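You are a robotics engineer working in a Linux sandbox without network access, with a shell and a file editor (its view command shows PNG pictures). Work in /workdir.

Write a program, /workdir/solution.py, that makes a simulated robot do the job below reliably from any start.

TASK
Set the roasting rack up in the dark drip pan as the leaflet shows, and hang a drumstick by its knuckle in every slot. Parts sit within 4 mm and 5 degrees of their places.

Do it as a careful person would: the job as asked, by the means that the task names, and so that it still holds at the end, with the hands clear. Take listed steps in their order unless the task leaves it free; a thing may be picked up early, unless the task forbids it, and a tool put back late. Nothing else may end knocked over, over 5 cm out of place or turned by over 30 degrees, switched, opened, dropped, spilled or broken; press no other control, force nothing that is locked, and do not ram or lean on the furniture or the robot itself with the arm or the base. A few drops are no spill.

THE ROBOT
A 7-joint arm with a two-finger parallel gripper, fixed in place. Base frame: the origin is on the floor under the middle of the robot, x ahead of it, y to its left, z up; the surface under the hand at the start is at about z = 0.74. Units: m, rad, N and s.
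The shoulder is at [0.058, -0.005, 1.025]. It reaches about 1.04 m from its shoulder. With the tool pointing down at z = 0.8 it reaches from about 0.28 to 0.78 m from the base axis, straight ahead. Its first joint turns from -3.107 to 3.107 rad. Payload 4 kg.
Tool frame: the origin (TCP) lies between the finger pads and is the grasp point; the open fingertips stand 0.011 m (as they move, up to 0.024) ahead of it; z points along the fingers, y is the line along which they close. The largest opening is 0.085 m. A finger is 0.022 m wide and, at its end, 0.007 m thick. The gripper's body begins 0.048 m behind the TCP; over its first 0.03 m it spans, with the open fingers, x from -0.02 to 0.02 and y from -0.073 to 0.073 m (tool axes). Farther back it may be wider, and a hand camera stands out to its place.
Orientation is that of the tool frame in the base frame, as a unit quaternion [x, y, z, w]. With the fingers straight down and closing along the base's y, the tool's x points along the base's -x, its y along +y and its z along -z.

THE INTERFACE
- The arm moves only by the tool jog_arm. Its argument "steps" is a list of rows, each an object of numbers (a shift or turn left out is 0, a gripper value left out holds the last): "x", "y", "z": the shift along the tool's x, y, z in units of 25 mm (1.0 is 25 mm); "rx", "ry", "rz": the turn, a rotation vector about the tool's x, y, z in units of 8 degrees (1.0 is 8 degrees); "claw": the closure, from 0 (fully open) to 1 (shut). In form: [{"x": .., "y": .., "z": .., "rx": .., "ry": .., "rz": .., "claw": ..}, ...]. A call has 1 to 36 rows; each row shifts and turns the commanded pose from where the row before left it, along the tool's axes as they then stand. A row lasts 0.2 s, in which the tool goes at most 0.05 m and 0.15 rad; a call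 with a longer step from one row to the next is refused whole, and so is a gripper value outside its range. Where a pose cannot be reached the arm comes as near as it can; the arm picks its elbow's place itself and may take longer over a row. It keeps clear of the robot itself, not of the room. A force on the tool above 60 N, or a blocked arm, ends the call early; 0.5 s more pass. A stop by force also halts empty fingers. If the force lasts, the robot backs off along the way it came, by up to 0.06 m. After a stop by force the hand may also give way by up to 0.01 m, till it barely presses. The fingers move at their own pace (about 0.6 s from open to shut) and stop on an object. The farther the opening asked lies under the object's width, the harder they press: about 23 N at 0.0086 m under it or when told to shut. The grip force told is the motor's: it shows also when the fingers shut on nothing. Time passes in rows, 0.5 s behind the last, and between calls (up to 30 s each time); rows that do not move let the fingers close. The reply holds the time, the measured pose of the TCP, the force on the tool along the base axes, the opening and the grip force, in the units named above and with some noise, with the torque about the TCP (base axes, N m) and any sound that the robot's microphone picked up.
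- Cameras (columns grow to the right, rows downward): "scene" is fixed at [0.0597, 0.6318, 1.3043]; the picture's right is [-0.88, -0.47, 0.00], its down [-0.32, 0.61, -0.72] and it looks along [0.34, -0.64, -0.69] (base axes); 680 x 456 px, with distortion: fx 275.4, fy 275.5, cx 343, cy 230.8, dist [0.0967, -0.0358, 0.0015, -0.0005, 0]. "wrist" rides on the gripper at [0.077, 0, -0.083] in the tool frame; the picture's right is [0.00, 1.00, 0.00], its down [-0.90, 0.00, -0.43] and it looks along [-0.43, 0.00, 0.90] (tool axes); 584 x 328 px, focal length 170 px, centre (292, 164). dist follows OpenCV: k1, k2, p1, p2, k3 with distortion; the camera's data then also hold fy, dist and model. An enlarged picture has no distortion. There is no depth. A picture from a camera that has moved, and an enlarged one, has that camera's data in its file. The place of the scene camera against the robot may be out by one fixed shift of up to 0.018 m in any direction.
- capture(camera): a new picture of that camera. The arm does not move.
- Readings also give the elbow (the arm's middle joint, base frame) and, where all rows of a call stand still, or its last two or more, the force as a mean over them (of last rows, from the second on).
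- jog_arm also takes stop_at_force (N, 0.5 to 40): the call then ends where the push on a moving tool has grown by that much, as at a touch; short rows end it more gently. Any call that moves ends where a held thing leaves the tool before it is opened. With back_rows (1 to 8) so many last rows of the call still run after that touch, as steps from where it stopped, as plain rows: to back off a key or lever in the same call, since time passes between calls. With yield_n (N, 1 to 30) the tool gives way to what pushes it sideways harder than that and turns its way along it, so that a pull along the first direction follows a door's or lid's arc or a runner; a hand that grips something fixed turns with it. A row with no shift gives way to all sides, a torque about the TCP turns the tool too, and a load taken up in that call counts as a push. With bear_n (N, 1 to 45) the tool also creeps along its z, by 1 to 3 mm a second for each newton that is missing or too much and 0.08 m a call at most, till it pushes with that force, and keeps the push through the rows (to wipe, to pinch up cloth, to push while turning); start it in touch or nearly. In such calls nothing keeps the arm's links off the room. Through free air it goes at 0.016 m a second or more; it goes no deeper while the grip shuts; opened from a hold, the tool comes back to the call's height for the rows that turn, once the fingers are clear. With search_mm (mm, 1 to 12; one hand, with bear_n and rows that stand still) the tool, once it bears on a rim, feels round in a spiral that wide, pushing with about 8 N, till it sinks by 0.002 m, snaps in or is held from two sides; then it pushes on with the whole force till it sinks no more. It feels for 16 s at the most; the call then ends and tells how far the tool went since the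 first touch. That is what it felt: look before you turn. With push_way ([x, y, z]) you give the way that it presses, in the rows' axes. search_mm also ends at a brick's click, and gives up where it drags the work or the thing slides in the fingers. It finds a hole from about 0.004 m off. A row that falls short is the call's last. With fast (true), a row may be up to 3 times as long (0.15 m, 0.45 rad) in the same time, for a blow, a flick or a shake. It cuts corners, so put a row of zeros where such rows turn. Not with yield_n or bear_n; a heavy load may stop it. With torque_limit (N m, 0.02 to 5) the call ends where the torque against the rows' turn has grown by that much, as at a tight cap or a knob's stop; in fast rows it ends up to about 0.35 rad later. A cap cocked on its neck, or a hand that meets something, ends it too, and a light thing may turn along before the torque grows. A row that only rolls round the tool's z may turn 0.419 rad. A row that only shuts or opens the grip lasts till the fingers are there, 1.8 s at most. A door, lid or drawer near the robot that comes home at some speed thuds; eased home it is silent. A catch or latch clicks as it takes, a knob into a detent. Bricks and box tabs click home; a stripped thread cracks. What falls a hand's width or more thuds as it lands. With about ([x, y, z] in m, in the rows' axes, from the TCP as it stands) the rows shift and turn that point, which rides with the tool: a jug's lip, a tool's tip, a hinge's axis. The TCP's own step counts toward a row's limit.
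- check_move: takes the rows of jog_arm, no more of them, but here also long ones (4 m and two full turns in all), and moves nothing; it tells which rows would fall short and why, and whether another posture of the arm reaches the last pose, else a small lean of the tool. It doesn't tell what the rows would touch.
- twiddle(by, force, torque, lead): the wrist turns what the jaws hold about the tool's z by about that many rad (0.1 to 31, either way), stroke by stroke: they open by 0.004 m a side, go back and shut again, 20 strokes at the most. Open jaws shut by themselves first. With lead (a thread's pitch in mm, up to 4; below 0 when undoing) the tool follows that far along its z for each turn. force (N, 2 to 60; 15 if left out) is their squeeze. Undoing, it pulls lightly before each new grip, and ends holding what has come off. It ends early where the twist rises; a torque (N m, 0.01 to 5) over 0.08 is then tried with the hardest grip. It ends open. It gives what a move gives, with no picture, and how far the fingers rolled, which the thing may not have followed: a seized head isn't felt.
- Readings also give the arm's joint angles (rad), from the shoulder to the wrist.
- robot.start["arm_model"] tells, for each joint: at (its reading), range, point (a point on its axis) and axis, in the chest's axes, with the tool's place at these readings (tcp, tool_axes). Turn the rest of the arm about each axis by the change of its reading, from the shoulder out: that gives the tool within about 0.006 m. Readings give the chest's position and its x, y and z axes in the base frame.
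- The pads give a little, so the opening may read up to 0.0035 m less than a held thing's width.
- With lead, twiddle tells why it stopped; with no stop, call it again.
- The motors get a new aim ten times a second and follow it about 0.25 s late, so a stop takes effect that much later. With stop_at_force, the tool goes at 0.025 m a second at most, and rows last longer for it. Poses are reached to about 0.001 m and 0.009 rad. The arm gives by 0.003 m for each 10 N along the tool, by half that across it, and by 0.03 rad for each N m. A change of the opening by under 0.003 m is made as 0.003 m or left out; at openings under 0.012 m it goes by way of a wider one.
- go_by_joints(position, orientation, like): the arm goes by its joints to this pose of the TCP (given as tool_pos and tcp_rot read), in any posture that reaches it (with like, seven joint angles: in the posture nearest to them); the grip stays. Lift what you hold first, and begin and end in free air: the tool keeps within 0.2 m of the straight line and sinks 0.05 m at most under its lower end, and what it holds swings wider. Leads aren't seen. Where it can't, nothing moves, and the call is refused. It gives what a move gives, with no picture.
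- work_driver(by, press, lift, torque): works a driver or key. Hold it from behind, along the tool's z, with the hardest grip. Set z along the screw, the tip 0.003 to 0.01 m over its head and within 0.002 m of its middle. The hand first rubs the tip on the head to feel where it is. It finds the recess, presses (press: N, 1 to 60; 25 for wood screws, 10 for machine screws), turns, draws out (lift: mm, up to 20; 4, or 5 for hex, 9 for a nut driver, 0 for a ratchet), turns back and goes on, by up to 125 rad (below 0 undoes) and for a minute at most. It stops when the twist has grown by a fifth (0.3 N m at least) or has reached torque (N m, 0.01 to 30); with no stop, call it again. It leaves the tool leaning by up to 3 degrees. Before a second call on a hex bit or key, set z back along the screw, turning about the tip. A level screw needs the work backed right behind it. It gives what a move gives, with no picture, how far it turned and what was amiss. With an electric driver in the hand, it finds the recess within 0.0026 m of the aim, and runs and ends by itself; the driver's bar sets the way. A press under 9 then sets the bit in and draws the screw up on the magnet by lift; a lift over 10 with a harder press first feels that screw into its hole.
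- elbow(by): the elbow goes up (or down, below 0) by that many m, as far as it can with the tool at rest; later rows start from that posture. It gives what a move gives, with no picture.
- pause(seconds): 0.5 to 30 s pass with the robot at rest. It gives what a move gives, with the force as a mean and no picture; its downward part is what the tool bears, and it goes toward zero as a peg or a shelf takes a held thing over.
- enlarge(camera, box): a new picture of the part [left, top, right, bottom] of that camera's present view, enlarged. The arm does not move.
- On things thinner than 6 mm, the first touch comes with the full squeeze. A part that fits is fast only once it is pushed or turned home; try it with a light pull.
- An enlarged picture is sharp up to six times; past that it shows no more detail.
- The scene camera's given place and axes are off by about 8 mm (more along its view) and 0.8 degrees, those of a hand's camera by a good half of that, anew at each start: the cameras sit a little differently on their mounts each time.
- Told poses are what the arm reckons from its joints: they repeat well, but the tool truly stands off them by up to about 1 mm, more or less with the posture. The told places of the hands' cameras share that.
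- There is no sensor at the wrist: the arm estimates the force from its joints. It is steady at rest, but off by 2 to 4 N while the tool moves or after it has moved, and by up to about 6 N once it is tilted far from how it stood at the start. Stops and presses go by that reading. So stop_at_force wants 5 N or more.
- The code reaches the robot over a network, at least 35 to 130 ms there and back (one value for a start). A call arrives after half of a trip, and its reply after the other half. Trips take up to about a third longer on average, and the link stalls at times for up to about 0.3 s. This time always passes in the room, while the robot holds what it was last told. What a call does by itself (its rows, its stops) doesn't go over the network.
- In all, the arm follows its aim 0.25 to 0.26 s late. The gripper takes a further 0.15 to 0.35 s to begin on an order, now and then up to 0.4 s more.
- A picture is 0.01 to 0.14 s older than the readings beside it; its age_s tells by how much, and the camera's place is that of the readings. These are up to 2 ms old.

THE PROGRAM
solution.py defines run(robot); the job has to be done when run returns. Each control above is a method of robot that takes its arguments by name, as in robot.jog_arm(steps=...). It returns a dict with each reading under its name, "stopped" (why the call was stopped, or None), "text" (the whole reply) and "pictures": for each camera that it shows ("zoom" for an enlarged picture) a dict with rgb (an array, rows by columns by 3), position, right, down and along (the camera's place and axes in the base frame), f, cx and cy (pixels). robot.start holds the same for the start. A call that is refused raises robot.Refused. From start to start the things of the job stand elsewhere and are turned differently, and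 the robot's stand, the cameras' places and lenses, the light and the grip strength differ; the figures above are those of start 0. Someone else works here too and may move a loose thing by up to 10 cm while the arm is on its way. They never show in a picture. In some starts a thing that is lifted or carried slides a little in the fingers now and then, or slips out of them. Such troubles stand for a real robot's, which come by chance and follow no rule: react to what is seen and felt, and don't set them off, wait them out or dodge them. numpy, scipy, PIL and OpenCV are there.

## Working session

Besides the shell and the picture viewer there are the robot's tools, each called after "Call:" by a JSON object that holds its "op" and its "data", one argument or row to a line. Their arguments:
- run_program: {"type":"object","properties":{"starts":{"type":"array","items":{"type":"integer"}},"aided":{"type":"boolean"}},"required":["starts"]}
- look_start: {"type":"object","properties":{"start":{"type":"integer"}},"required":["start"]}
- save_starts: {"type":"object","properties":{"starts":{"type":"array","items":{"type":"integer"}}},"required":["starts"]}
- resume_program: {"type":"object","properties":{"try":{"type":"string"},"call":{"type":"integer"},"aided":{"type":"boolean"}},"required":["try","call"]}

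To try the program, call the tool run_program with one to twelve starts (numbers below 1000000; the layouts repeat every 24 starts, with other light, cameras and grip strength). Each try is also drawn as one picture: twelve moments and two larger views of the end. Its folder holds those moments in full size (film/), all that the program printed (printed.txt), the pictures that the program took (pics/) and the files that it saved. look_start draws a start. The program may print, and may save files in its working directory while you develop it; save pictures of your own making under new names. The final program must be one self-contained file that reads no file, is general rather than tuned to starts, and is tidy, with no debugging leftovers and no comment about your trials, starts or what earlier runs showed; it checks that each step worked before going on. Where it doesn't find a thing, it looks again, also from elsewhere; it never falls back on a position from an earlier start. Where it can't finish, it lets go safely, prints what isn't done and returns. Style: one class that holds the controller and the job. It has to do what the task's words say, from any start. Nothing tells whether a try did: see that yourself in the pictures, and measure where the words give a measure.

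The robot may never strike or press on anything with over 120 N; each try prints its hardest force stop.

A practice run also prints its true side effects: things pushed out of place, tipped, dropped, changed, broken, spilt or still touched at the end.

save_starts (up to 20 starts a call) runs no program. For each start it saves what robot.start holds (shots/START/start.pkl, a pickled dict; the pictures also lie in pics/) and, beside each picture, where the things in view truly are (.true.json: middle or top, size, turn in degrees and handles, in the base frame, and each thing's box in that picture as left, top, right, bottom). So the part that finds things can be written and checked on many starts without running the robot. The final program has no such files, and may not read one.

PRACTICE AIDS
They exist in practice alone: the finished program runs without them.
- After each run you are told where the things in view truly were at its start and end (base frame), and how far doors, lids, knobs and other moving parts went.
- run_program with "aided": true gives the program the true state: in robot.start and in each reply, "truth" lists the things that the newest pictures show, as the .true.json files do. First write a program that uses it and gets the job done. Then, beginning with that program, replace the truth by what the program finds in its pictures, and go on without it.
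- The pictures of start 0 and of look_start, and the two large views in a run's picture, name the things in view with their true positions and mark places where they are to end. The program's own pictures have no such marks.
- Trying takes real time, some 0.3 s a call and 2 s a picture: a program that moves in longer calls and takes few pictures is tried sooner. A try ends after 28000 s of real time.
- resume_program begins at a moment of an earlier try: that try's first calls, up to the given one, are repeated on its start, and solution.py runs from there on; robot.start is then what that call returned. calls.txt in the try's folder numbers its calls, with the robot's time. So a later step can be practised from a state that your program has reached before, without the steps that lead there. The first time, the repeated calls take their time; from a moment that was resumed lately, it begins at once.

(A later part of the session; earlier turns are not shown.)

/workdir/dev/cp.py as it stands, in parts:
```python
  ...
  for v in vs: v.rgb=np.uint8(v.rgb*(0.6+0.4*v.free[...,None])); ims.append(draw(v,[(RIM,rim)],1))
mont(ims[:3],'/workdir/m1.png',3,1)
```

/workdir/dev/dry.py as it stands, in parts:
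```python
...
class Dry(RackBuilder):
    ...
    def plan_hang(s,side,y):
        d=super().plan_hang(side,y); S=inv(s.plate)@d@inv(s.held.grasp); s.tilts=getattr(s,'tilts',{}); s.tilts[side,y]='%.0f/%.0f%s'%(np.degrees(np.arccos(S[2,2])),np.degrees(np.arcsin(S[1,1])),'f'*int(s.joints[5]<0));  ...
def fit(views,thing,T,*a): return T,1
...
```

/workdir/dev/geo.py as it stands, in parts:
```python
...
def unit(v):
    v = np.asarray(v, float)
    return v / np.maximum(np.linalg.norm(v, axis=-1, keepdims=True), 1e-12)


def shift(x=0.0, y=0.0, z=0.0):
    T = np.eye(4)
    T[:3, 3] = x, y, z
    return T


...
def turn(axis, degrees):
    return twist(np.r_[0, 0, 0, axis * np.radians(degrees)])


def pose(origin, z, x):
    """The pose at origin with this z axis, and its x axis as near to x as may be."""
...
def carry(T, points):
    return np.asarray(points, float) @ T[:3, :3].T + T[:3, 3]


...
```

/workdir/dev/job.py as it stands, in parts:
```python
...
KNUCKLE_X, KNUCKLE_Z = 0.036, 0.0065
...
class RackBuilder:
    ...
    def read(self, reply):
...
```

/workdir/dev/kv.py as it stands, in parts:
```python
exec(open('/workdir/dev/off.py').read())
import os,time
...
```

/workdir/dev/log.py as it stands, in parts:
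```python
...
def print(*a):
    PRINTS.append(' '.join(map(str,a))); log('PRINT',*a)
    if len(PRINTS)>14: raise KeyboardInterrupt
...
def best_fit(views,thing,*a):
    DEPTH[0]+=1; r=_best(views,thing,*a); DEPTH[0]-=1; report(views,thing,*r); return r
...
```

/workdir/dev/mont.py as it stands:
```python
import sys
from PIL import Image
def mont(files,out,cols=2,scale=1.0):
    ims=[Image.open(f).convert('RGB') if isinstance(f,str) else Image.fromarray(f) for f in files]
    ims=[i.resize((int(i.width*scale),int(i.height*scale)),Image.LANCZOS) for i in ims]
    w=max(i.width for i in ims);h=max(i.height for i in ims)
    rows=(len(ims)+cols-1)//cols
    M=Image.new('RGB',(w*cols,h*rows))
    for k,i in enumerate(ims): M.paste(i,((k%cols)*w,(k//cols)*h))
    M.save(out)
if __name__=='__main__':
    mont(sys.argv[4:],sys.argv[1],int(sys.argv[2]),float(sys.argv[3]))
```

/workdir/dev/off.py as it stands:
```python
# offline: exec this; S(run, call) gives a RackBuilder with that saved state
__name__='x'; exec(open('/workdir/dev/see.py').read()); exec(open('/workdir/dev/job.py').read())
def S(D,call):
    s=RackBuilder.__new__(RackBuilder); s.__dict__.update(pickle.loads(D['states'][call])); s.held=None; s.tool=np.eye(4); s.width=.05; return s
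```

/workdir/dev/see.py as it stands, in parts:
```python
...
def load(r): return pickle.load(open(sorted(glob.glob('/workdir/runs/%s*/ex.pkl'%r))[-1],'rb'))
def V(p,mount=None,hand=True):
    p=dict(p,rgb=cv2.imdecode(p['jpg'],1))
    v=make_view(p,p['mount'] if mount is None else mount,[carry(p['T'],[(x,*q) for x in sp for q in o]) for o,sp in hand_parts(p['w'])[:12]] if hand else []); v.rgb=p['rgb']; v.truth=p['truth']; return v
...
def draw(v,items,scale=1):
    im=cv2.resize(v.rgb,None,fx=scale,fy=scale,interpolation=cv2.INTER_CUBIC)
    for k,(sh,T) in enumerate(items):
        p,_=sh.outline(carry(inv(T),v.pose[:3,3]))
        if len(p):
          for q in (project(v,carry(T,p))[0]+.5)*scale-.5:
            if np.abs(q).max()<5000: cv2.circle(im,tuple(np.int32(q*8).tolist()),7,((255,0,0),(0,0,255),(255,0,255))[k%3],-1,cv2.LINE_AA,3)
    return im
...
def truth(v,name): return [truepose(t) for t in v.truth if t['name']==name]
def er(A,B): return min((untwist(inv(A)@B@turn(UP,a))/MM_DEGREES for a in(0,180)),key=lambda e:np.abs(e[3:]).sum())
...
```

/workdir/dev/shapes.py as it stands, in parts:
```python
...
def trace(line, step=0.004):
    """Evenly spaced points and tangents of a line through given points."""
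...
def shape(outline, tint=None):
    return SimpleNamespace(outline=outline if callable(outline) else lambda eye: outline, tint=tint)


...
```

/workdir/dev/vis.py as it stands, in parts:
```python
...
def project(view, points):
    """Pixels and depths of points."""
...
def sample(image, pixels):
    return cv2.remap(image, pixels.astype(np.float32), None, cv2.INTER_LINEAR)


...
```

```bash
cd /workdir; cat dev/log.py; cat dev/lab.py; cat dev/ev.sh; cat dev/end.py
```

```text
# ======================= DEV ONLY
import pickle,sys,time,traceback,builtins
LOG=open('log.txt','w'); np.set_printoptions(precision=1,suppress=True,linewidth=200)
def log(*a): builtins.print(*a,file=LOG,flush=True)
PRINTS=[]
def print(*a):
    PRINTS.append(' '.join(map(str,a))); log('PRINT',*a)
    if len(PRINTS)>14: raise KeyboardInterrupt
def truepose(t):
    c=np.array(t['centre'],float); T=shift(*c)@turn(UP,t['yaw']); n=t['name']
    if 'drumstick' in n and 'leaf' not in n: return T@turn(X,t['tilt'])@shift(0,0,0.0615-BONE)
    return T@shift(0,0,-.015 if 'pan' in n else -.0665 if 'leg' in n else -.0095 if 'plate' in n else .015 if 'stand' in n else 0)
def er(A,B):
    return min((untwist(inv(A)@B@turn(UP,a))/MM_DEGREES for a in(0,180)),key=lambda e:np.abs(e[3:]).sum())
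_fit,_best,_fitpan=fit,best_fit,fit_pan; DEPTH=[0]; J=[None]
NAMES={id(v):k for k,v in list(globals().items()) if isinstance(v,SimpleNamespace)}; NAMES.update({id(v):'STICK' for v in STICKS+[BRIGHT_STICK]})
TRUE={'RIM':'dark drip pan','STAND':'frame stand','FRAME':'steel leg frame','FRAME_END':'steel leg frame','BARE_FRAME':'steel leg frame','FRAME_FEET':'steel leg frame','PLATE':'slotted steel plate','STICK':'chicken drumstick','KNUCKLE':'chicken drumstick'}
def report(views,thing,T,s,extra=''):
    n=NAMES[id(thing)]; v=views[-1]; ts=[truepose(t)@(KNUCKLE_AT if n=='KNUCKLE' else np.eye(4)) for t in getattr(v,'truth',None) or [] if t['name']==TRUE[n]]
    if hasattr(v,'k'): J[0].fits.append((v.k,n,T,s))
    who=sys._getframe(2).f_code.co_name
    if who in('spot_sticks','fit_pan','fit_stick','<genexpr>') and n in('STICK','RIM') or (who=='find_knuckle' and s<.35): return
    log('    fit',getattr(v,'k','-'),n,who,'%.2f'%s,er(min(ts,key=lambda A:gap(A,T)[0]),T) if ts else T[:3,3]*1000,extra)
def fit(views,thing,T,*a):
    r=_fit(views,thing,T,*a)
    if not DEPTH[0]: report(views,thing,*r)
    return r
def best_fit(views,thing,*a):
    DEPTH[0]+=1; r=_best(views,thing,*a); DEPTH[0]-=1; report(views,thing,*r); return r
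_fs=fit_stick
def fit_stick(view,*a):
    DEPTH[0]+=1; r=_fs(view,*a); DEPTH[0]-=1; report([view],STICKS[0],*r); return r
def fit_pan(views,guess,loose=0.):
    r=_fitpan(views,guess,loose); report(views,RIM,r[0],r[2],untwist(r[1])/MM_DEGREES if loose else ''); return r
class Dev(RackBuilder):
    def read(s,reply):
        s.truth=reply.get('truth') or getattr(s,'truth',None); s.clock=reply['clock']; s.force=reply.get('gripper_force')
        s.calls=getattr(s,'calls',0)+1
        if reply.get('stopped') or reply.get('sound'): log('    STOP',s.clock,reply.get('stopped'),reply.get('sound',''))
        return super().read(reply)
    def look(s,*a,**k):
        v=super().look(*a,**k); v.truth=s.robot.last.get('truth'); v.k=len(s.pics); p=dict(s.robot.last['pictures'].get('zoom') or s.robot.last['pictures']['wrist'])
        p['jpg']=cv2.imencode('.png',p.pop('rgb'))[1]; p.update(T=s.tool,w=s.width,truth=v.truth,mount=s.mount,who=sys._getframe(1).f_code.co_name,call=s.robot.n); s.pics.append(p)
        if v.truth:
            for t in v.truth:
                same=[o for o in s.seen if o['name']==t['name']]
                if same and t['centre'][2]<.8 and not s.held and min(np.linalg.norm(np.subtract(o['centre'],t['centre'])) for o in same)>.012 and ('drumstick' not in t['name'] or len(same)>=8): log('    MOVED',t['name'],t['centre'],t['yaw'],t['tilt'])
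            s.seen+=[t for t in v.truth if t not in s.seen]
        return v
    def spot_sticks(s,v):
        super().spot_sticks(v); ts=[truepose(t) for t in v.truth or [] if t['name']=='chicken drumstick' and t['centre'][2]<.81]
        log('    sticks',v.k,len(s.lying),'true',len(ts),[int(1000*min(gap(T,A)[0] for A in s.lying)) for T in ts] if s.lying else '')
    def inspect(s):
        super().inspect(); log('    knuckles',*['%d,%d:'%(a,b*1000)+'%.1f/%.0f'%(1000*abs(K[0,3]),(np.degrees(np.arctan2(K[1,0],K[0,0]))+45)%180-45) for (a,b),K in s.hung.items()])
    def take(s,*a):
        super().take(*a); log('    took w %.1f F %s'%(s.width*1000,s.force))
    def measure_stick(s,v):
        super().measure_stick(v); log('    inhand',untwist(BELLY.grasp@inv(s.held.grasp))/MM_DEGREES)
    def plan_hang(s,side,y):
        p=super().plan_hang(side,y); d=p.down; S=inv(s.plate)@d@inv(s.held.grasp); log('    plan tilt %.0f roll %.0f m %.2f'%(np.degrees(np.arccos(S[2,2])),np.degrees(np.arcsin(S[1,1])),posture(s.arm,p.way)[1])); return p
    def grip(s,w):
        super().grip(w)
        if sys._getframe(1).f_code.co_name=='nudge' and s.force>3: log('    pinch w %.1f F %s'%(s.width*1000,s.force))
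    def plan_pick(s,*a):
        p=super().plan_pick(*a); log('    pick',np.rint(1000*carry(inv(s.pan),p.stick[:3,3])),'handy' if p.handy else 'belly' if p.hold is BELLY else 'shank','lean %.0f'%np.degrees(np.arccos(-p.down[2,2]))); return p
    def plan_frame(s,*a):
        f,h=super().plan_frame(*a); log('    hold',[x is h for x in FRAME_HOLDS].index(True),np.rint(1000*carry(inv(s.pan),f[:3,3]))); return f,h
    def get_clear(s,room,points,*a):
        c=clearance(room,carry(s.tool,points))
        if c<.005 or a: log('    CLEAR %.1f'%(c*1000),a)
        super().get_clear(room,points,*a)
    def check_plate(s):
        o=super().check_plate(); log('    plate off',o/MM_DEGREES); return o
def wrap(n):
    f=getattr(Dev,n)
    def g(s,*a,**k):
        log(n,[round(float(x),3) for x in a if isinstance(x,(int,float))],'t=%.0f call=%d'%(s.clock,s.robot.n)); 
        if n in('set_frame','set_plate','hang','set_knuckle','centre_plate'): s.states[s.robot.n]=pickle.dumps({k:getattr(s,k) for k in STATE})
        return f(s,*a,**k)
    setattr(Dev,n,g)
STATE='arm lens camera mount board pan stand plate spare_frames frames lying hung built'.split()
for n in 'survey set_frame pick_frame seat_frame set_plate pick_plate seat_plate hang set_knuckle nudge centre_plate put_down recover'.split(): wrap(n)
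class Proxy:
    def __init__(s,r): s.r=r; s.n=0; s.start=r.start; s.Refused=r.Refused
    def __getattr__(s,n):
        def f(**k):
            s.n+=1
            try: s.last=getattr(s.r,n)(**k)
            except s.Refused as e: log('    REFUSED',n,str(e)[:40],np.round(J[0].joints,2).tolist(),np.round(k.get('like',0),2).tolist(),bool(J[0].held)); raise
            return s.last
        return f
def run(robot):
    t=time.time(); s=Dev.__new__(Dev); J[0]=s; s.pics=[]; s.fits=[]; s.seen=[]; s.states={}
    try:
        if 'RESUME' in globals():
            s.robot=Proxy(robot); s.robot.n=RESUME[1]; s.held=s.way_out=None; s.parted_at=np.eye(4); s.built=True; s.upset=False; s.patience=30; s.__dict__.update(pickle.loads(RESUME[0])); s.read(robot.start); exec(RESUME[2],dict(globals(),s=s))
        elif 'CODE' in globals(): s.__init__(Proxy(robot)); exec(CODE,dict(globals(),s=s))
        else: s.__init__(Proxy(robot)); s.build()
    except KeyboardInterrupt: pass
    except Exception: builtins.print(traceback.format_exc())
    finally:
        builtins.print(' | '.join(p.replace('Trouble with ','') for p in PRINTS)[:400])
        log('END t=%.0f calls=%d pics=%d real=%.0f cpu=%.0f'%(s.clock,s.robot.n,len(s.pics),time.time()-t,time.process_time()))
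        pickle.dump(dict(pics=s.pics,fits=s.fits,states=s.states),open('ex.pkl','wb'))
import pickle,glob,sys
for f in ('geo','shapes','vis'): exec(open('/workdir/dev/%s.py'%f).read())
_c={}; exec(open('/workdir/dev/core.py').read(),_c); hand_parts=_c['hand_parts']
sys.path.insert(0,'/workdir/dev')
from mont import mont
np.set_printoptions(precision=2,suppress=True,linewidth=170)
RUNS=['011_start2','013_start1','015_start0','015_start4','015_start5','015_start7']
def load(r): return pickle.load(open(glob.glob('/workdir/runs/%s*/ex.pkl'%r)[0],'rb'))
def cover(z):
    return [carry(z['T'],np.vstack([np.c_[np.full(len(o),x),o] for x in (x0,x1)])) for o,x0,x1 in hand_parts(z['w'])[:12]]
def V(z,mount=np.eye(4)):
    v=make_view(z,mount,cover(z)); v.rgb=z['rgb']; return v
def truepose(t):
    c=np.array(t['centre'],float); T=shift(*c)@turn(UP,t['yaw'])@turn(X,t['tilt']); n=t['name']
    if 'drumstick' in n and 'leaf' not in n: return T@shift(0,0,0.0615-BONE)
    T=shift(*c)@turn(UP,t['yaw'])
    if 'pan' in n: return T@shift(0,0,-0.015)
    if 'leg' in n: return T@shift(0,0,0.0555)
    if 'plate' in n: return T@shift(0,0,-0.0095)
    if 'stand' in n: return T@shift(0,0,0.015)
    return T
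def truth(z,name): return [truepose(t) for t in z['truth'] if t['name']==name]
def err(A,B): return untwist(inv(A)@B)*np.repeat([1000,180/np.pi],3)
def draw(v,items,scale=2):
    im=cv2.resize(v.rgb,None,fx=scale,fy=scale,interpolation=cv2.INTER_CUBIC)
    for k,(shape,T) in enumerate(items):
        p,_=shape.outline(carry(inv(T),v.pose[:3,3])); uv=(project(v,carry(T,p))[0]+.5)*scale-.5
        for q in uv:
            if np.abs(q).max()<5000: cv2.circle(im,tuple(np.int32(q*8).tolist()),10,((255,0,0),(0,0,255),(255,0,255))[k%3],-1,cv2.LINE_AA,3)
    return im
def top(v,T,hx,hy,cell):
    x,y=np.arange(-hx,hx+cell/2,cell),np.arange(hy,-hy-cell/2,-cell); g=carry(T,np.dstack([*np.meshgrid(x,y),np.zeros((len(y),len(x)))]))
    return cv2.remap(v.rgb,project(v,g)[0].astype(np.float32),None,cv2.INTER_CUBIC)
#!/bin/bash
# ev.sh RUNGLOB [maxlines]: events of dev runs
for d in /workdir/runs/$1*; do echo "== $(basename $d) $(tail -1 $d/log.txt | cut -c1-80)"; awk '/^[a-z_]+ \[/{ if($1!="recover"&&$1!="nudge"&&$1!="put_down")cur=$0} /PRINT|STOP|MOVED|CLEAR/{ if($0~/STOP/ && $0~/a touch|has grown|push on/) next; if(cur!=last){printf "\n%s: ",cur; last=cur}; s=$0; sub(/^ +/,"",s); sub(/; the commanded.*/,"",s); sub(/PRINT Trouble with [^:]*: /,"",s); sub(/stopped in row/,"row",s); sub(/chicken /,"",s); printf "%s | ",s}' $d/log.txt | cut -c1-230 | tail -n +2 | head -${2:-12}; echo; done
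# end.py RUN... : final state in pan axes from the last pictures' truth
import sys; runs=sys.argv[1:]; __name__='x'; exec(open('/workdir/dev/see.py').read())
for r in runs:
  for d in sorted(glob.glob('/workdir/runs/%s*/'%r)):
    D=pickle.load(open(d+'ex.pkl','rb')); last={}
    if not D['pics'][-1]['truth']: continue
    for p in D['pics']:
        for n in {t['name'] for t in p['truth']}: last[n]=[t for t in p['truth'] if t['name']==n]
    P=truepose(last['dark drip pan'][0]); c=lambda t:np.rint(1000*carry(inv(P),t['centre'])).astype(int)
    print(d.split('/')[-2],'plate',c(last['slotted steel plate'][0]),'frames',*[c(t) for t in last['steel leg frame']],'sticks',' '.join('%d/%d'%tuple(c(t)[:2])+('' if abs(c(t)[2]-82)<3 and t['tilt']<4 else '!z%d t%d'%(c(t)[2],t['tilt'])) for t in sorted(last['chicken drumstick'],key=lambda t:(c(t)[0]>0,-c(t)[1]))))
```

```bash
cd /workdir; python - <<'E'
import sys; sys.path.insert(0,'/workdir/dev'); from ed import *
s=open('dev/dry.py').read()
s=s.replace("d=super().plan_hang(side,y); S=inv","p=super().plan_hang(side,y); d=p.down; S=inv").replace("'f'*int(s.joints[5]<0)); return d","'f'*int(s.joints[5]<0)); return p")
open('dev/dry.py','w').write(s)
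E
(python dev/dry.py 0 1 2 3 4 5 > /tmp/d1.txt 2>&1 &) ; python dev/dry.py 6 7 8 9 10 11 > /tmp/d2.txt 2>&1; sleep 20; cat /tmp/d1.txt /tmp/d2.txt | cut -c1-330; cat dev/see.py | head -30
```

```text
0 | [0.51 0.18] | sw 110/137 | 13/-20f 10/-10f 10/-10f 16/21 10/-30 10/-20 10/-20 26/-10 | 0/15 -1/15 -2/18 0/11 0/14 -4/14 -12/14 0/14 0/10 -4/14 -11/11 | 39s | set_frame+1:hold0 | set_frame-1:hold0
1 | [0.49 0.27] | sw 98/140 | 10/-50f 10/-10 10/-10 16/21 10/-30 10/-20 10/-10 22/-1 | 0/15 -1/15 -0/18 0/10 0/14 -5/14 -12/14 0/14 0/10 -4/14 -11/13 | 40s | set_frame+1:hold0 | set_frame-1:hold0
2 | [0.56 0.2 ] | sw 106/137 | 10/-50f 10/-10 10/-10f 16/21 10/-30 10/-30 10/-20 26/-10 | 0/15 -1/15 0/18 0/21 0/14 -6/14 -12/14 0/21 0/10 -4/14 -11/11 | 37s | set_frame+1:hold0 | set_frame-1:hold0
3 | [0.55 0.34] | sw 102/142 | 10/-50f 10/-10 10/-10 16/0 10/-20 10/-20 10/-20 22/-1 | -1/15 0/15 -2/18 0/17 0/14 -5/14 -12/14 0/17 0/17 -4/14 -11/13 | 32s | set_frame+1:hold4 | set_frame-1:hold1
4 | [0.56 0.19] | sw 110/137 | 10/-50f 10/-10f 10/-10f 16/21 10/-40 10/-30 10/-30 26/-11 | 0/15 -1/15 0/18 0/21 0/26 -4/14 -12/14 0/21 0/10 -4/10 -11/11 | 28s | set_frame+1:hold0 | set_frame-1:hold0
5 | [0.52 0.24] | sw 98/135 | 10/-50f 10/-10 10/-10 16/21 10/-30 10/-20 10/-20 26/-10 | 0/15 -1/15 -2/18 0/10 0/14 -5/14 -11/14 0/14 0/10 -4/14 -11/11 | 28s | set_frame+1:hold0 | set_frame-1:hold0
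6 | [0.42 0.34] | sw 97/138 | 10/-50f 10/-10 10/-10 16/0 10/-9 10/-10 10/-10 16/0 | 0/15 -1/15 -0/18 0/14 0/14 -5/14 -12/14 0/14 0/14 -5/14 -12/14 | 44s | set_frame+1:hold0 | set_frame-1:hold0
7 | [0.55 0.3 ] | sw 97/137 | 10/-50f 10/-10 10/-10 16/0 10/-20 10/-30 10/-20 26/-10 | -1/15 0/15 -6/18 0/10 0/14 -5/14 -12/14 0/14 0/14 -4/14 -11/11 | 37s | set_frame+1:hold0 | set_frame-1:hold1
8 | [0.45 0.31] | sw 98/140 | 10/-50f 10/-10 10/-20f 19/11 10/-9 10/-10 10/-10 16/0 | 0/15 -1/15 -0/18 0/10 0/14 -4/14 -12/14 0/25 0/14 -4/14 -12/14 | 42s | set_frame+1:hold0 | set_frame-1:hold0
9 | [0.55 0.23] | sw 107/143 | 10/-50f 10/-10 10/-10f 16/21 10/-40 10/-30 10/-20 26/-10 | 0/15 -1/15 -5/18 0/21 0/14 -5/14 -12/14 0/21 0/14 -4/14 -11/11 | 31s | set_frame+1:hold0 | set_frame-1:hold0
10 | [0.55 0.22] | sw 109/136 | 10/-50f 10/-10f 10/-10f 16/21 10/-40 10/-30 10/-20 26/-10 | 0/15 -1/15 -0/18 0/21 0/26 -5/14 -12/14 0/21 0/10 -4/14 -11/11 | 28s | set_frame+1:hold0 | set_frame-1:hold0
11 | [0.54 0.35] | sw 99/144 | 10/-50f 10/-10 10/-10 16/0 10/-20 10/-20 10/-20 22/-1 | -1/15 0/15 0/18 0/14 0/14 -5/14 -12/14 0/14 0/14 -4/14 -11/13 | 27s | set_frame+1:hold4 | set_frame-1:hold1
# see.py RUN cols scale k1 k2 ... : pictures of a dev run with their fits drawn
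import pickle,sys,glob
for f in ('geo','shapes','vis','arm'): exec(open('/workdir/dev/%s.py'%f).read())
sys.path.insert(0,'/workdir/dev')
from mont import mont
np.set_printoptions(precision=2,suppress=True,linewidth=170)
def load(r): return pickle.load(open(sorted(glob.glob('/workdir/runs/%s*/ex.pkl'%r))[-1],'rb'))
def V(p,mount=None,hand=True):
    p=dict(p,rgb=cv2.imdecode(p['jpg'],1))
    v=make_view(p,p['mount'] if mount is None else mount,[carry(p['T'],[(x,*q) for x in sp for q in o]) for o,sp in hand_parts(p['w'])[:12]] if hand else []); v.rgb=p['rgb']; v.truth=p['truth']; return v
STICK=STICKS[0]
def draw(v,items,scale=1):
    im=cv2.resize(v.rgb,None,fx=scale,fy=scale,interpolation=cv2.INTER_CUBIC)
    for k,(sh,T) in enumerate(items):
        p,_=sh.outline(carry(inv(T),v.pose[:3,3]))
        if len(p):
          for q in (project(v,carry(T,p))[0]+.5)*scale-.5:
            if np.abs(q).max()<5000: cv2.circle(im,tuple(np.int32(q*8).tolist()),7,((255,0,0),(0,0,255),(255,0,255))[k%3],-1,cv2.LINE_AA,3)
    return im
def truepose(t):
    c=np.array(t['centre'],float); T=shift(*c)@turn(UP,t['yaw']); n=t['name']
    if 'drumstick' in n and 'leaf' not in n: return T@turn(X,t['tilt'])@shift(0,0,0.0615-BONE)
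    return T@shift(0,0,-.015 if 'pan' in n else -.0665 if 'leg' in n else -.0095 if 'plate' in n else .015 if 'stand' in n else 0)
def truth(v,name): return [truepose(t) for t in v.truth if t['name']==name]
def er(A,B): return min((untwist(inv(A)@B@turn(UP,a))/MM_DEGREES for a in(0,180)),key=lambda e:np.abs(e[3:]).sum())
if __name__=='__main__':
    ims=[]; D=None
    for k in sys.argv[4:]:
        if D is None or ':' in k: D=load(k.split(':')[0] if ':' in k else sys.argv[1])
        k=int(k.split(':')[-1]); im=draw(V(D['pics'][k]),[(globals()[n],T) for j,n,T,s in D['fits'] if j==k and s>.3],float(sys.argv[3]))
```

```bash
cd /workdir; cat > dev/kd.py <<'E'
# kd.py RUNS : cache of knuckle views -> /tmp/K.pkl
exec(open('/workdir/dev/off.py').read())
out=[]
for d in sorted(sum([glob.glob('/workdir/runs/%s*/ex.pkl'%r) for r in sys.argv[1].split(',')],[])):
    D=pickle.load(open(d,'rb')); P=None
    for k,n,T,sc in D['fits']:
        if n=='PLATE' and sc>.6: P=T
        if n!='KNUCKLE' or sc<.55: continue
        p=D['pics'][k]; v=V(p); t=min([S_@KNUCKLE_AT for S_ in truth(v,'chicken drumstick')],key=lambda A:gap(A,T)[0])
        if gap(v.pose,T)[0]>.23: continue
        out.append(dict(p=p,T=T,t=t,P=P,run=d.split('/')[-2],k=k,sc=sc))
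pickle.dump(out,open('/tmp/K.pkl','wb')); print(len(out))
E
python dev/kd.py 026,029; cat > /tmp/a.py <<'E'
exec(open('/workdir/dev/off.py').read())
K=pickle.load(open('/tmp/K.pkl','rb'))
e=np.array([er(z['t'],z['T']) for z in K]); print(e.mean(0),e.std(0))
al=np.array([abs((np.degrees(np.arctan2(*(inv(z['P'])@z['t'])[1::-1,0]))+90)%180-90)<15 for z in K])
print(al.sum(),e[al].std(0),e[~al].std(0))
idx=[i for i in np.argsort(-abs(e[:,5])) if al[i]]
sel=idx[:8]+idx[60:64]
ims=[]
for i in sel:
    z=K[i]; v=V(z['p']); T=z['T']; T=pose(T[:3,3],UP,z['t'][:3,0])
    x=np.arange(-.022,.022,.00012); y=np.arange(.017,-.017,-.00012); g=carry(T,np.dstack([*np.meshgrid(x,y),np.zeros((len(y),len(x)))]))
    im=cv2.remap(v.rgb,project(v,g)[0].astype(np.float32),None,cv2.INTER_CUBIC)
    cv2.putText(im,'%s:%d %.0f'%(z['run'][-2:],z['k'],e[i,5]),(3,15),0,.5,(255,0,0),1); ims.append(im); 
print(v.f,gap(v.pose,T),np.degrees(np.arccos(unit(v.pose[:3,3]-T[:3,3])[2])))
cv2.imwrite('/workdir/m1.png',np.vstack([np.hstack(ims[k:k+4]) for k in range(0,12,4)])[...,::-1])
E
python /tmp/a.py
```

```text
457
[0.17 0.1  0.46 0.   0.   0.11] [0.83 0.62 0.13 0.   0.   2.97]
350 [0.87 0.58 0.12 0.   0.   2.61] [0.65 0.67 0.15 0.   0.   3.84]
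875.2 (np.float64(0.19581906363680837), np.float64(165.17455173141053)) 2.0291536581548804
```

View /workdir/m1.png

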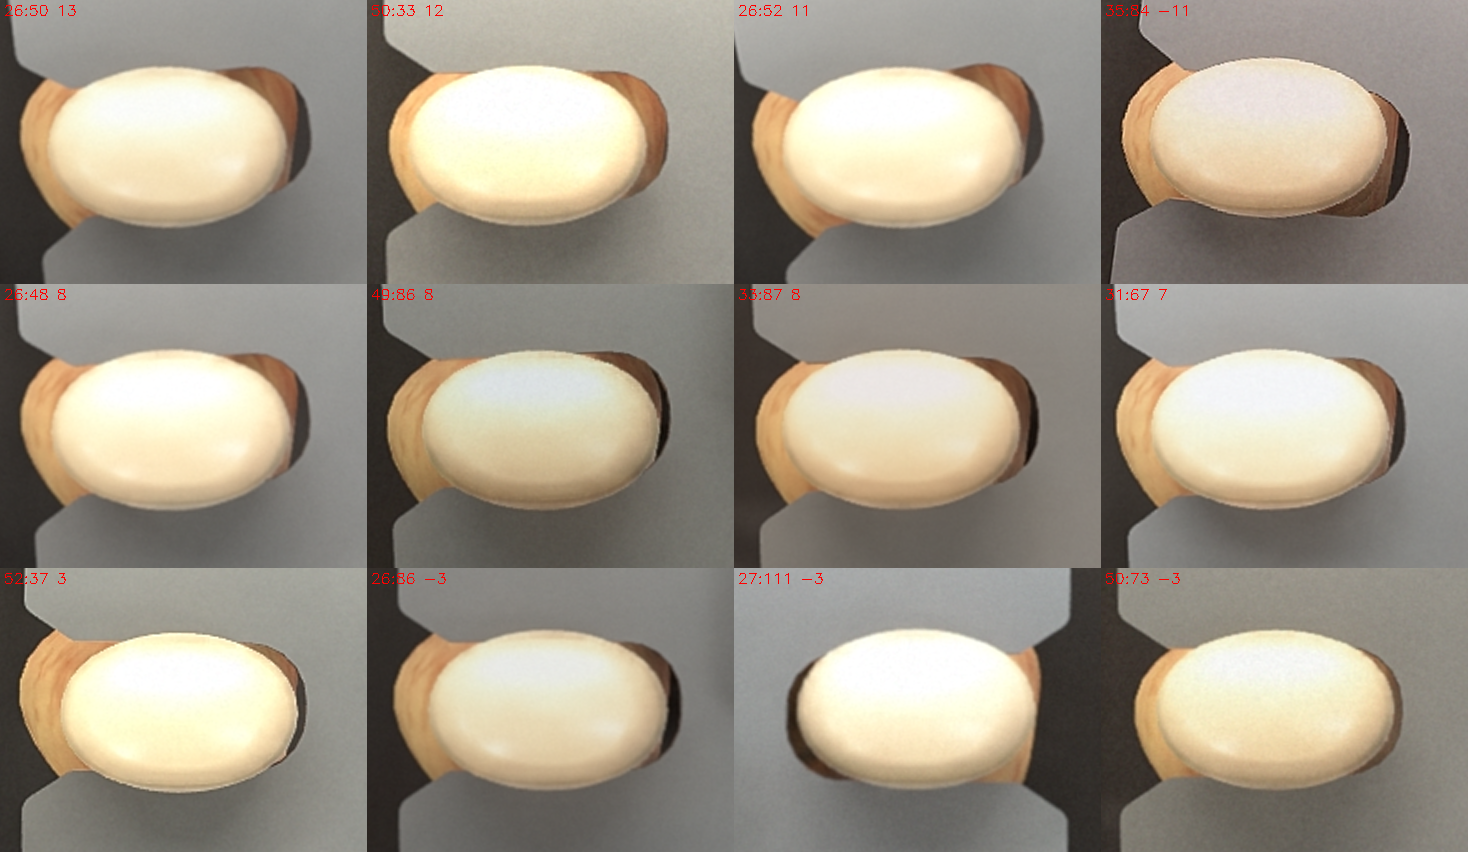

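```bash
cd /workdir; cat > /tmp/a.py <<'E'
exec(open('/workdir/dev/off.py').read())
K=pickle.load(open('/tmp/K.pkl','rb'))
# free ellipse by ray casting, started from the true yaw
from scipy.optimize import least_squares
res=[]
for z in K[::3]:
    v=V(z['p']); T=pose(z['T'][:3,3],UP,z['t'][:3,0]); p=np.array([0,0,0,14.0,9.7])
    for reach in (2.0,1.0,.5):
        a=np.linspace(0,2*np.pi,72,endpoint=False); c,s=np.cos(p[2]),np.sin(p[2]); R=np.array([[c,-s],[s,c]])
        P=np.c_[p[3]*np.cos(a),p[4]*np.sin(a)]@R.T+p[:2]; N=unit(np.c_[np.cos(a)/p[3],np.sin(a)/p[4]])@R.T
        r=np.arange(-reach-.3,reach+.31,.05); L=P[:,None]+r[:,None]*N[:,None]
        col=sample(v.image,project(v,carry(T,np.dstack([L/1000,0*L[...,0]])))[0])[...,1]
        g=col[:,:-12]-col[:,12:]; rr=r[6:-6]; b=g.argmax(1); Q=P+rr[b][:,None]*N
        def f(p):
            c,s=np.cos(p[2]),np.sin(p[2]); q=(Q-p[:2])@np.array([[c,-s],[s,c]]); return (np.hypot(q[:,0]/p[3],q[:,1]/p[4])-1)*11.5
        o=least_squares(f,p,loss='cauchy',f_scale=reach/4); p=o.x
    res.append([*p[:2],np.degrees(p[2]),*p[3:],np.median(abs(o.fun))])
res=np.array(res); print(len(res),res.mean(0),res.std(0),np.abs(res).max(0))
E
python /tmp/a.py
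```

```text
153 [-0.2  -0.17 -0.25 14.34  9.64  0.07] [0.44 0.16 0.72 0.12 0.06 0.02] [ 1.96  0.61  4.08 14.64 10.18  0.16]
```

```bash
cd /workdir; cat > /tmp/a.py <<'E'
exec(open('/workdir/dev/off.py').read())
import time
KK=pickle.load(open('/tmp/K.pkl','rb'))
def K(radii,tint,step=0.002):
    radii=np.array(radii)/1000
    def o(eye):
        ring = carry(pose((0, 0, 0), eye / radii, X), np.c_[arc(1, 1, 0, 360, 37), np.zeros(37)])
        return trace(ring * radii, step)
    return shape(o,tint)
def mk(tint,reaches,offs=((0,0),),yaws=(0,),radii=(14.3,9.65,8.5),step=.002):
    k=K(radii,tint,step)
    return lambda v,T: best_fit([v],k,[T@shift(x/1000,y/1000)@turn(UP,a) for x,y in offs for a in yaws],(2,2,0,0,0,20),reaches)
exec(open('/tmp/v.py').read()); R={}; ids=[]
for z in KK[int(sys.argv[1])::int(sys.argv[2])]:
    v=V(z['p']); ids.append((z['run'],z['k']))
    for name,f in VAR.items():
        t0=time.time(); F,s=f(v,z['T']); R.setdefault(name,[]).append((s,*er(z['t'],F)[[0,1,5]],time.time()-t0))
for name,r in R.items():
    r=np.array(r); e=r[:,3]; w=np.argsort(-abs(e))[:4]
    print('%-14s n%d score %.2f/%.2f yaw %.1f sd %.2f p95 %.1f max %.1f  xy sd %.2f %.2f t %.2f'%(name,len(r),r[:,0].min(),np.median(r[:,0]),e.mean(),e.std(),np.percentile(abs(e),95),abs(e).max(),r[:,1].std(),r[:,2].std(),r[:,4].mean()),[ids[i][0][-2:]+':%d'%ids[i][1] for i in w])
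E
cat > /tmp/v.py <<'E'
G=(0,1.7,0); RR=(.002,.001,.0006,.0004); O=((0,0),(1.5,0),(-1.5,0))
VAR={'old':lambda v,T:(T,0),'g':mk(G,RR),'g3':mk(G,RR,O),'g3y':mk(G,RR,O,(-6,6)),'gb':mk((0,1,1),RR,O),'gb-r':mk((-.5,1.2,1),RR,O),'none':mk(None,RR,O),'g15':mk(G,(.0015,.001,.0007,.0005,.0004),O)}
E
python /tmp/a.py 0 2
```

```text
old            n229 score 0.00/0.00 yaw 0.0 sd 3.42 p95 4.6 max 38.4  xy sd 0.82 0.61 t 0.00 ['28:113', '26:52', '26:48', '33:87']
g              n229 score 0.16/0.86 yaw -0.4 sd 2.53 p95 1.9 max 36.9  xy sd 0.66 0.64 t 0.00 ['28:113', '32:83', '29:49', '28:77']
g3             n229 score 0.22/0.86 yaw -0.4 sd 2.50 p95 1.9 max 36.4  xy sd 0.66 0.65 t 0.01 ['28:113', '32:83', '27:73', '27:69']
g3y            n229 score 0.22/0.86 yaw -0.5 sd 3.47 p95 2.0 max 51.5  xy sd 0.67 0.61 t 0.02 ['28:113', '32:83', '27:73', '31:111']
gb             n229 score 0.22/0.86 yaw -0.4 sd 2.50 p95 1.8 max 36.5  xy sd 0.66 0.65 t 0.01 ['28:113', '32:83', '27:73', '28:77']
gb-r           n229 score 0.22/0.89 yaw -0.3 sd 2.91 p95 1.5 max 43.0  xy sd 0.66 0.62 t 0.01 ['28:113', '32:83', '27:73', '32:67']
none           n229 score 0.25/0.88 yaw -0.4 sd 2.50 p95 2.2 max 35.9  xy sd 0.66 0.66 t 0.01 ['28:113', '50:51', '26:76', '29:49']
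g15            n229 score 0.19/0.86 yaw -0.4 sd 3.05 p95 1.8 max 45.2  xy sd 0.66 0.66 t 0.01 ['28:113', '28:77', '29:69', '27:69']
```

```bash
cd /workdir; cat > /tmp/b.py <<'E'
exec(open('/workdir/dev/off.py').read())
K=pickle.load(open('/tmp/K.pkl','rb')); ims=[]
for run,k in (('28',113),('32',83),('27',73),('28',77)):
    z=[z for z in K if z['run'][-2:]==run and z['k']==k][0]; v=V(z['p']); print(z['run'],z['sc'],er(z['t'],z['T']),z['p']['who'],carry(inv(z['P']),z['t'][:3,3])*1000,[t['tilt'] for t in v.truth if 'drumstick' in t['name']]); ims.append(draw(v,[(KNUCKLE,z['T']),(KNUCKLE,z['t'])]))
cv2.imwrite('/workdir/m1.png',np.vstack([np.hstack(ims[k:k+2]) for k in range(0,4,2)])[...,::-1])
E
python /tmp/b.py
```

```text
026_start28 0.5526315789473685 [  0.1    3.36   0.6    0.     0.   -38.43] find_knuckle [ 35.83 -79.15   5.9 ] [0, 0, 0, 0, 0, 0, 0, 0]
029_start32 0.6138692665575761 [-0.35 -0.9   0.45  0.    0.    4.51] find_knuckle [-34.89 -83.25   6.05] [0, 0, 0, 0, 96, 96, 96, 96]
026_start27 0.6336974804431718 [ 2.22 -0.36  0.6   0.    0.   -1.47] find_knuckle [-37.7   28.44   5.9 ] [0, 0, 0, 0, 96, 96, 96, 96, 0]
026_start28 0.7105244789188626 [0.58 0.99 0.6  0.   0.   2.71] find_knuckle [-36.61 -84.54   5.9 ] [0, 0, 0, 0, 96, 96, 96, 96]
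```

View /workdir/m1.png

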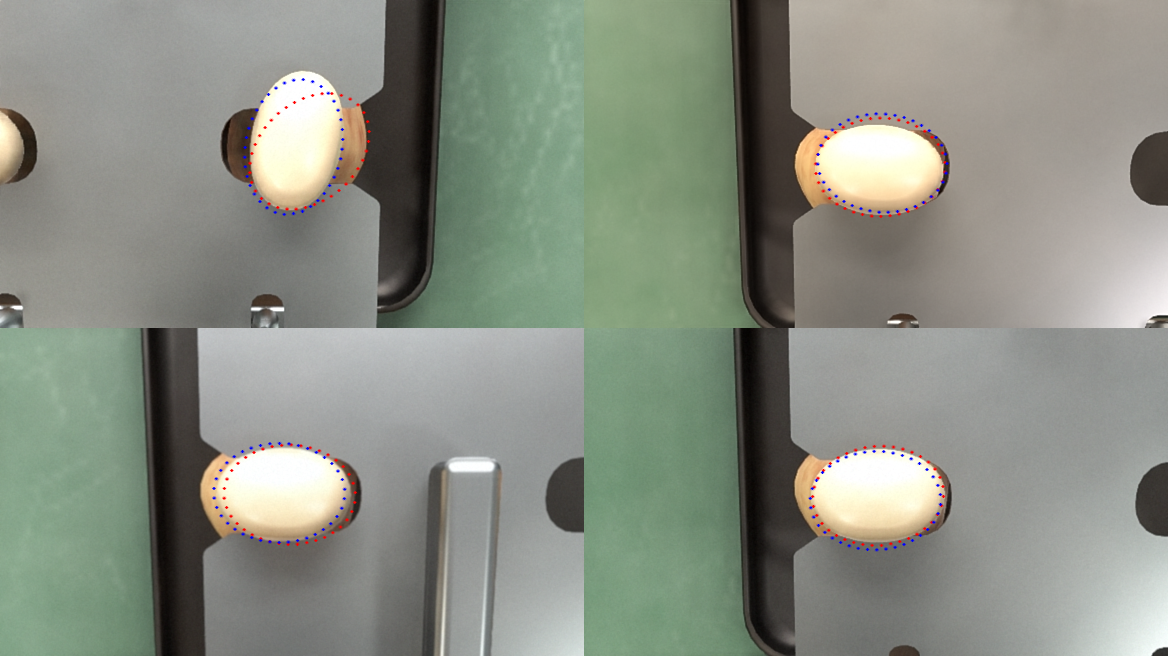

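```bash
cd /workdir; cat > dev/kd.py <<'E'
# kd.py RUNS : cache of knuckle views -> /tmp/K.pkl
exec(open('/workdir/dev/off.py').read())
out=[]
for d in sorted(sum([glob.glob('/workdir/runs/%s*/ex.pkl'%r) for r in sys.argv[1].split(',')],[])):
    D=pickle.load(open(d,'rb')); P=None
    for k,n,T,sc in D['fits']:
        if n=='PLATE' and sc>.45: P=T
        if n!='KNUCKLE': continue
        p=D['pics'][k]; v=V(p); t=min([S_@KNUCKLE_AT for S_ in truth(v,'chicken drumstick')]+[np.eye(4)],key=lambda A:gap(A,T)[0])
        q=carry(inv(P),T[:3,3]); side=np.sign(q[0]); y=min(SLOTS,key=lambda y:abs(y-q[1]))
        out.append(dict(p=p,T=T,t=t if gap(t,T)[0]<.02 else None,P=P,run=d.split('/')[-2],k=k,sc=sc,side=side,y=y,near=gap(v.pose,T)[0]<.23))
pickle.dump(out,open('/tmp/K.pkl','wb')); print(len(out),sum(z['t'] is None for z in out),sum(z['near'] for z in out))
E
python dev/kd.py 026,029
cat > dev/kv.py <<'E'
exec(open('/workdir/dev/off.py').read())
import time
KK=pickle.load(open('/tmp/K.pkl','rb'))
def K(radii,tint,step=0.002):
    radii=np.array(radii)/1000
    def o(eye):
        ring = carry(pose((0, 0, 0), eye / radii, X), np.c_[arc(1, 1, 0, 360, 37), np.zeros(37)])
        return trace(ring * radii, step)
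    return shape(o,tint)
RAD=(14.3,9.65,8.5)
exec(open('/tmp/v.py').read()); R={}; ids=[]
for i,z in enumerate(KK):
    if z['t'] is not None and i%int(sys.argv[2])!=int(sys.argv[1]): continue
    v=V(z['p']); ids.append((z['run'],z['k'])); slot=z['P']@shift(z['side']*KNUCKLE_X,z['y'],KNUCKLE_Z)
    for name,f in VAR.items():
        t0=time.time(); F,s=f(v,slot,z['side']); R.setdefault(name,[]).append((s,*(er(z['t'],F)[[0,1,5]] if z['t'] is not None else (0,0,0)),time.time()-t0,z['near'],z['t'] is None))
for name,A in R.items():
    A=np.array(A)
    for near in (1,0):
        I=np.nonzero((A[:,5]==near)&(A[:,6]==0))[0]; r=A[I]; e=r[:,3]; w=I[np.argsort(-abs(e))[:3]]
        print('%-8s n%d score %.2f/%.2f/%.2f yaw %.1f sd %.2f p95 %.1f max %.1f  xy sd %.2f %.2f t %.2f'%(name,len(r),r[:,0].min(),np.percentile(r[:,0],5),np.median(r[:,0]),e.mean(),e.std(),np.percentile(abs(e),95),abs(e).max(),r[:,1].std(),r[:,2].std(),r[:,4].mean()),[ids[i][0][-2:]+':%d'%ids[i][1] for i in w])
    print('   empty',np.sort(A[A[:,6]==1,0])[::-1][:5],(A[:,6]==1).sum())
E
cat > /tmp/v.py <<'E'
def mk(t1,r1,t2=None,r2=None):
    k1,k2=K(RAD,t1),K(RAD,t2)
    def f(v,slot,side):
        g=[slot @ shift(side * x) @ turn(UP, yaw) for x in np.arange(-0.008, 0.017, 0.004) for yaw in (0, 45, 90, 135)]
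        T,s=best_fit([v],k1,g,(2,2,0,0,0,20),r1)
        if r2: T=best_fit([v],k2,[T@shift(x) for x in (0,-.0015,.0015)],(2,2,0,0,0,20),r2)[0]
        return T,s
    return f
RB=(2,0,-1.8); G=(-.5,1.2,1)
VAR={'two':mk(RB,(.004,.003,.002,.002),G,(.002,.001,.0006,.0004)),'g':mk(G,(.004,.003,.002,.001,.0007)),'g2':mk((0,1.7,0),(.004,.003,.002,.001,.001)),'rg':mk((1,1,-.6),(.004,.003,.002,.001,.001))}
E
python dev/kv.py 0 2
```

```text
633 34 462
two      n232 score 0.43/0.64/0.78 yaw 0.1 sd 5.01 p95 1.7 max 75.4  xy sd 0.66 0.63 t 0.11 ['28:113', '28:134', '27:73']
two      n68 score 0.73/0.75/0.86 yaw 0.5 sd 2.67 p95 5.2 max 6.3  xy sd 0.64 0.86 t 0.10 ['29:134', '27:149', '35:148']
   empty [0.32 0.31 0.31 0.31 0.3 ] 34
g        n232 score 0.54/0.85/0.95 yaw -0.3 sd 0.77 p95 1.5 max 5.2  xy sd 0.64 0.63 t 0.12 ['28:134', '29:35', '32:47']
g        n68 score 0.43/0.49/0.72 yaw 0.0 sd 3.24 p95 6.2 max 9.4  xy sd 0.62 0.81 t 0.11 ['35:150', '31:147', '50:84']
   empty [0.3  0.3  0.3  0.28 0.27] 34
g2       n232 score 0.68/0.89/0.95 yaw -0.5 sd 0.92 p95 2.0 max 2.8  xy sd 0.64 0.63 t 0.12 ['50:51', '35:90', '29:51']
g2       n68 score 0.43/0.57/0.85 yaw 0.2 sd 3.11 p95 6.6 max 8.5  xy sd 0.62 0.76 t 0.11 ['29:134', '27:93', '27:149']
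   empty [0.33 0.33 0.32 0.31 0.31] 34
rg       n232 score 0.68/0.86/0.94 yaw -0.7 sd 1.22 p95 2.4 max 6.1  xy sd 0.64 0.63 t 0.12 ['28:134', '27:33', '28:77']
rg       n68 score 0.44/0.47/0.81 yaw -0.2 sd 2.92 p95 6.2 max 9.8  xy sd 0.62 0.80 t 0.11 ['29:134', '53:136', '52:144']
   empty [0.33 0.32 0.31 0.31 0.31] 34
```

```bash
cd /workdir; cat > /tmp/v.py <<'E'
def mk(t1,r1,r2=None,rad=RAD):
    k1=K(rad,t1)
    def f(v,slot,side):
        g=[slot @ shift(side * x) @ turn(UP, yaw) for x in np.arange(-0.008, 0.017, 0.004) for yaw in (0, 45, 90, 135)]
        T,s=best_fit([v],k1,g,(2,2,0,0,0,20),r1)
        if r2: T=fit([v],k1,T,(2,2,0,0,0,20),r2)[0]
        return T,s
    return f
VAR={'a':mk((-.3,1.4,.5),(.004,.003,.002,.002),(.001,.0007,.0005)),'b':mk((-.3,1.4,.5),(.004,.003,.002,.001,.001),(.0007,.0005)),'c':mk((-.3,1.4,.5),(.004,.003,.002,.0015),(.001,.0007,.0005),(14.3,9.65,7.5)),'d':mk((-.3,1.4,.5),(.004,.003,.002,.0015),(.001,.0007,.0005),(14.3,9.65,6.5))}
E
python dev/kv.py 1 2 > /tmp/o1 & python dev/kv.py 0 2; wait; cat /tmp/o1
```

```text
a        n232 score 0.89/0.95/1.00 yaw -0.3 sd 0.80 p95 1.7 max 5.8  xy sd 0.64 0.63 t 0.10 ['28:134', '29:75', '29:71']
a        n68 score 0.54/0.76/0.97 yaw 0.2 sd 3.15 p95 5.9 max 8.3  xy sd 0.62 0.79 t 0.10 ['50:84', '27:93', '28:140']
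   empty [0.41 0.38 0.37 0.35 0.35] 34
b        n232 score 0.71/0.92/0.97 yaw -0.3 sd 0.72 p95 1.6 max 2.4  xy sd 0.64 0.63 t 0.12 ['32:83', '29:75', '29:71']
b        n68 score 0.43/0.63/0.86 yaw 0.3 sd 3.05 p95 6.2 max 8.4  xy sd 0.64 0.82 t 0.12 ['27:93', '50:84', '27:149']
   empty [0.33 0.32 0.31 0.31 0.31] 34
c        n232 score 0.86/0.92/1.00 yaw -0.3 sd 0.82 p95 1.6 max 6.6  xy sd 0.64 0.63 t 0.10 ['28:134', '29:75', '29:71']
c        n68 score 0.51/0.71/0.95 yaw 0.0 sd 3.12 p95 5.2 max 7.7  xy sd 0.64 0.79 t 0.10 ['31:147', '49:142', '27:93']
   empty [0.36 0.34 0.33 0.32 0.32] 34
d        n232 score 0.84/0.92/1.00 yaw -0.3 sd 0.84 p95 1.6 max 7.2  xy sd 0.64 0.63 t 0.10 ['28:134', '29:75', '29:71']
d        n68 score 0.49/0.68/0.95 yaw -0.1 sd 3.27 p95 5.5 max 7.6  xy sd 0.65 0.78 t 0.10 ['35:150', '31:147', '49:142']
   empty [0.35 0.35 0.34 0.33 0.33] 34
a        n230 score 0.89/0.95/1.00 yaw -0.3 sd 0.74 p95 1.6 max 3.2  xy sd 0.67 0.62 t 0.10 ['31:123', '27:47', '28:51']
a        n69 score 0.67/0.72/0.93 yaw -0.2 sd 3.69 p95 7.3 max 9.1  xy sd 0.68 0.84 t 0.10 ['50:171', '27:156', '49:149']
   empty [0.41 0.38 0.37 0.35 0.35] 34
b        n230 score 0.81/0.91/0.97 yaw -0.3 sd 0.73 p95 1.6 max 2.7  xy sd 0.67 0.62 t 0.12 ['27:47', '29:45', '32:81']
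b        n69 score 0.51/0.56/0.82 yaw 0.1 sd 3.17 p95 6.1 max 8.4  xy sd 0.65 0.83 t 0.12 ['33:144', '49:66', '27:100']
   empty [0.33 0.32 0.31 0.31 0.31] 34
c        n230 score 0.89/0.92/1.00 yaw -0.3 sd 0.73 p95 1.7 max 2.6  xy sd 0.67 0.62 t 0.10 ['31:123', '29:45', '28:51']
c        n69 score 0.63/0.66/0.92 yaw 0.1 sd 3.59 p95 6.6 max 7.2  xy sd 0.67 0.81 t 0.10 ['50:171', '52:143', '58:123']
   empty [0.36 0.34 0.33 0.32 0.32] 34
d        n230 score 0.89/0.92/1.00 yaw -0.3 sd 0.74 p95 1.7 max 2.6  xy sd 0.68 0.62 t 0.10 ['31:123', '29:45', '28:51']
d        n69 score 0.60/0.63/0.92 yaw 0.2 sd 3.93 p95 6.6 max 11.7  xy sd 0.68 0.82 t 0.10 ['53:141', '28:141', '52:143']
   empty [0.35 0.35 0.34 0.33 0.33] 34
```

```bash
cd /workdir; cat > /tmp/v.py <<'E'
def mk(t1,r1,r2=None,yaws=(0,)):
    k1=K(RAD,t1)
    def f(v,slot,side):
        g=[slot @ shift(side * x) @ turn(UP, yaw) for x in np.arange(-0.008, 0.017, 0.004) for yaw in (0, 45, 90, 135)]
        T,s=best_fit([v],k1,g,(2,2,0,0,0,20),r1)
        if r2: T=best_fit([v],k1,[T@turn(UP,a) for a in yaws],(2,2,0,0,0,20),r2)[0]
        return T,s
    return f
VAR={'a':mk((-.3,1.4,.5),(.004,.003,.002,.0015),(.001,.001,.0007,.0005)),'b':mk((-.3,1.4,.5),(.004,.003,.002,.0015),(.001,.0007,.0005),(0,-6,6))}
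E
python dev/kv.py 1 2 > /tmp/o1 & python dev/kv.py 0 2; wait; cat /tmp/o1
```

```text
a        n232 score 0.88/0.92/1.00 yaw -0.3 sd 0.79 p95 1.6 max 5.7  xy sd 0.64 0.63 t 0.11 ['28:134', '29:75', '29:71']
a        n68 score 0.49/0.73/0.95 yaw 0.1 sd 3.37 p95 6.5 max 8.3  xy sd 0.62 0.79 t 0.10 ['50:84', '27:93', '49:142']
   empty [0.35 0.34 0.34 0.33 0.33] 34
b        n232 score 0.88/0.92/1.00 yaw -0.3 sd 0.74 p95 1.7 max 2.6  xy sd 0.64 0.63 t 0.11 ['27:73', '29:75', '28:134']
b        n68 score 0.49/0.73/0.95 yaw 0.3 sd 3.41 p95 6.9 max 8.3  xy sd 0.63 0.80 t 0.11 ['50:84', '32:131', '49:142']
   empty [0.35 0.34 0.34 0.33 0.33] 34
a        n230 score 0.89/0.92/1.00 yaw -0.3 sd 0.72 p95 1.7 max 2.6  xy sd 0.67 0.62 t 0.10 ['29:45', '31:123', '28:51']
a        n69 score 0.64/0.68/0.92 yaw -0.3 sd 3.85 p95 7.1 max 8.4  xy sd 0.67 0.83 t 0.10 ['33:144', '27:156', '27:100']
   empty [0.35 0.34 0.34 0.33 0.33] 34
b        n230 score 0.89/0.92/1.00 yaw -0.3 sd 0.71 p95 1.6 max 2.6  xy sd 0.67 0.62 t 0.11 ['58:73', '29:45', '32:81']
b        n69 score 0.64/0.68/0.92 yaw -0.1 sd 3.77 p95 6.9 max 8.9  xy sd 0.67 0.86 t 0.11 ['33:144', '52:143', '27:100']
   empty [0.35 0.34 0.34 0.33 0.33] 34
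```

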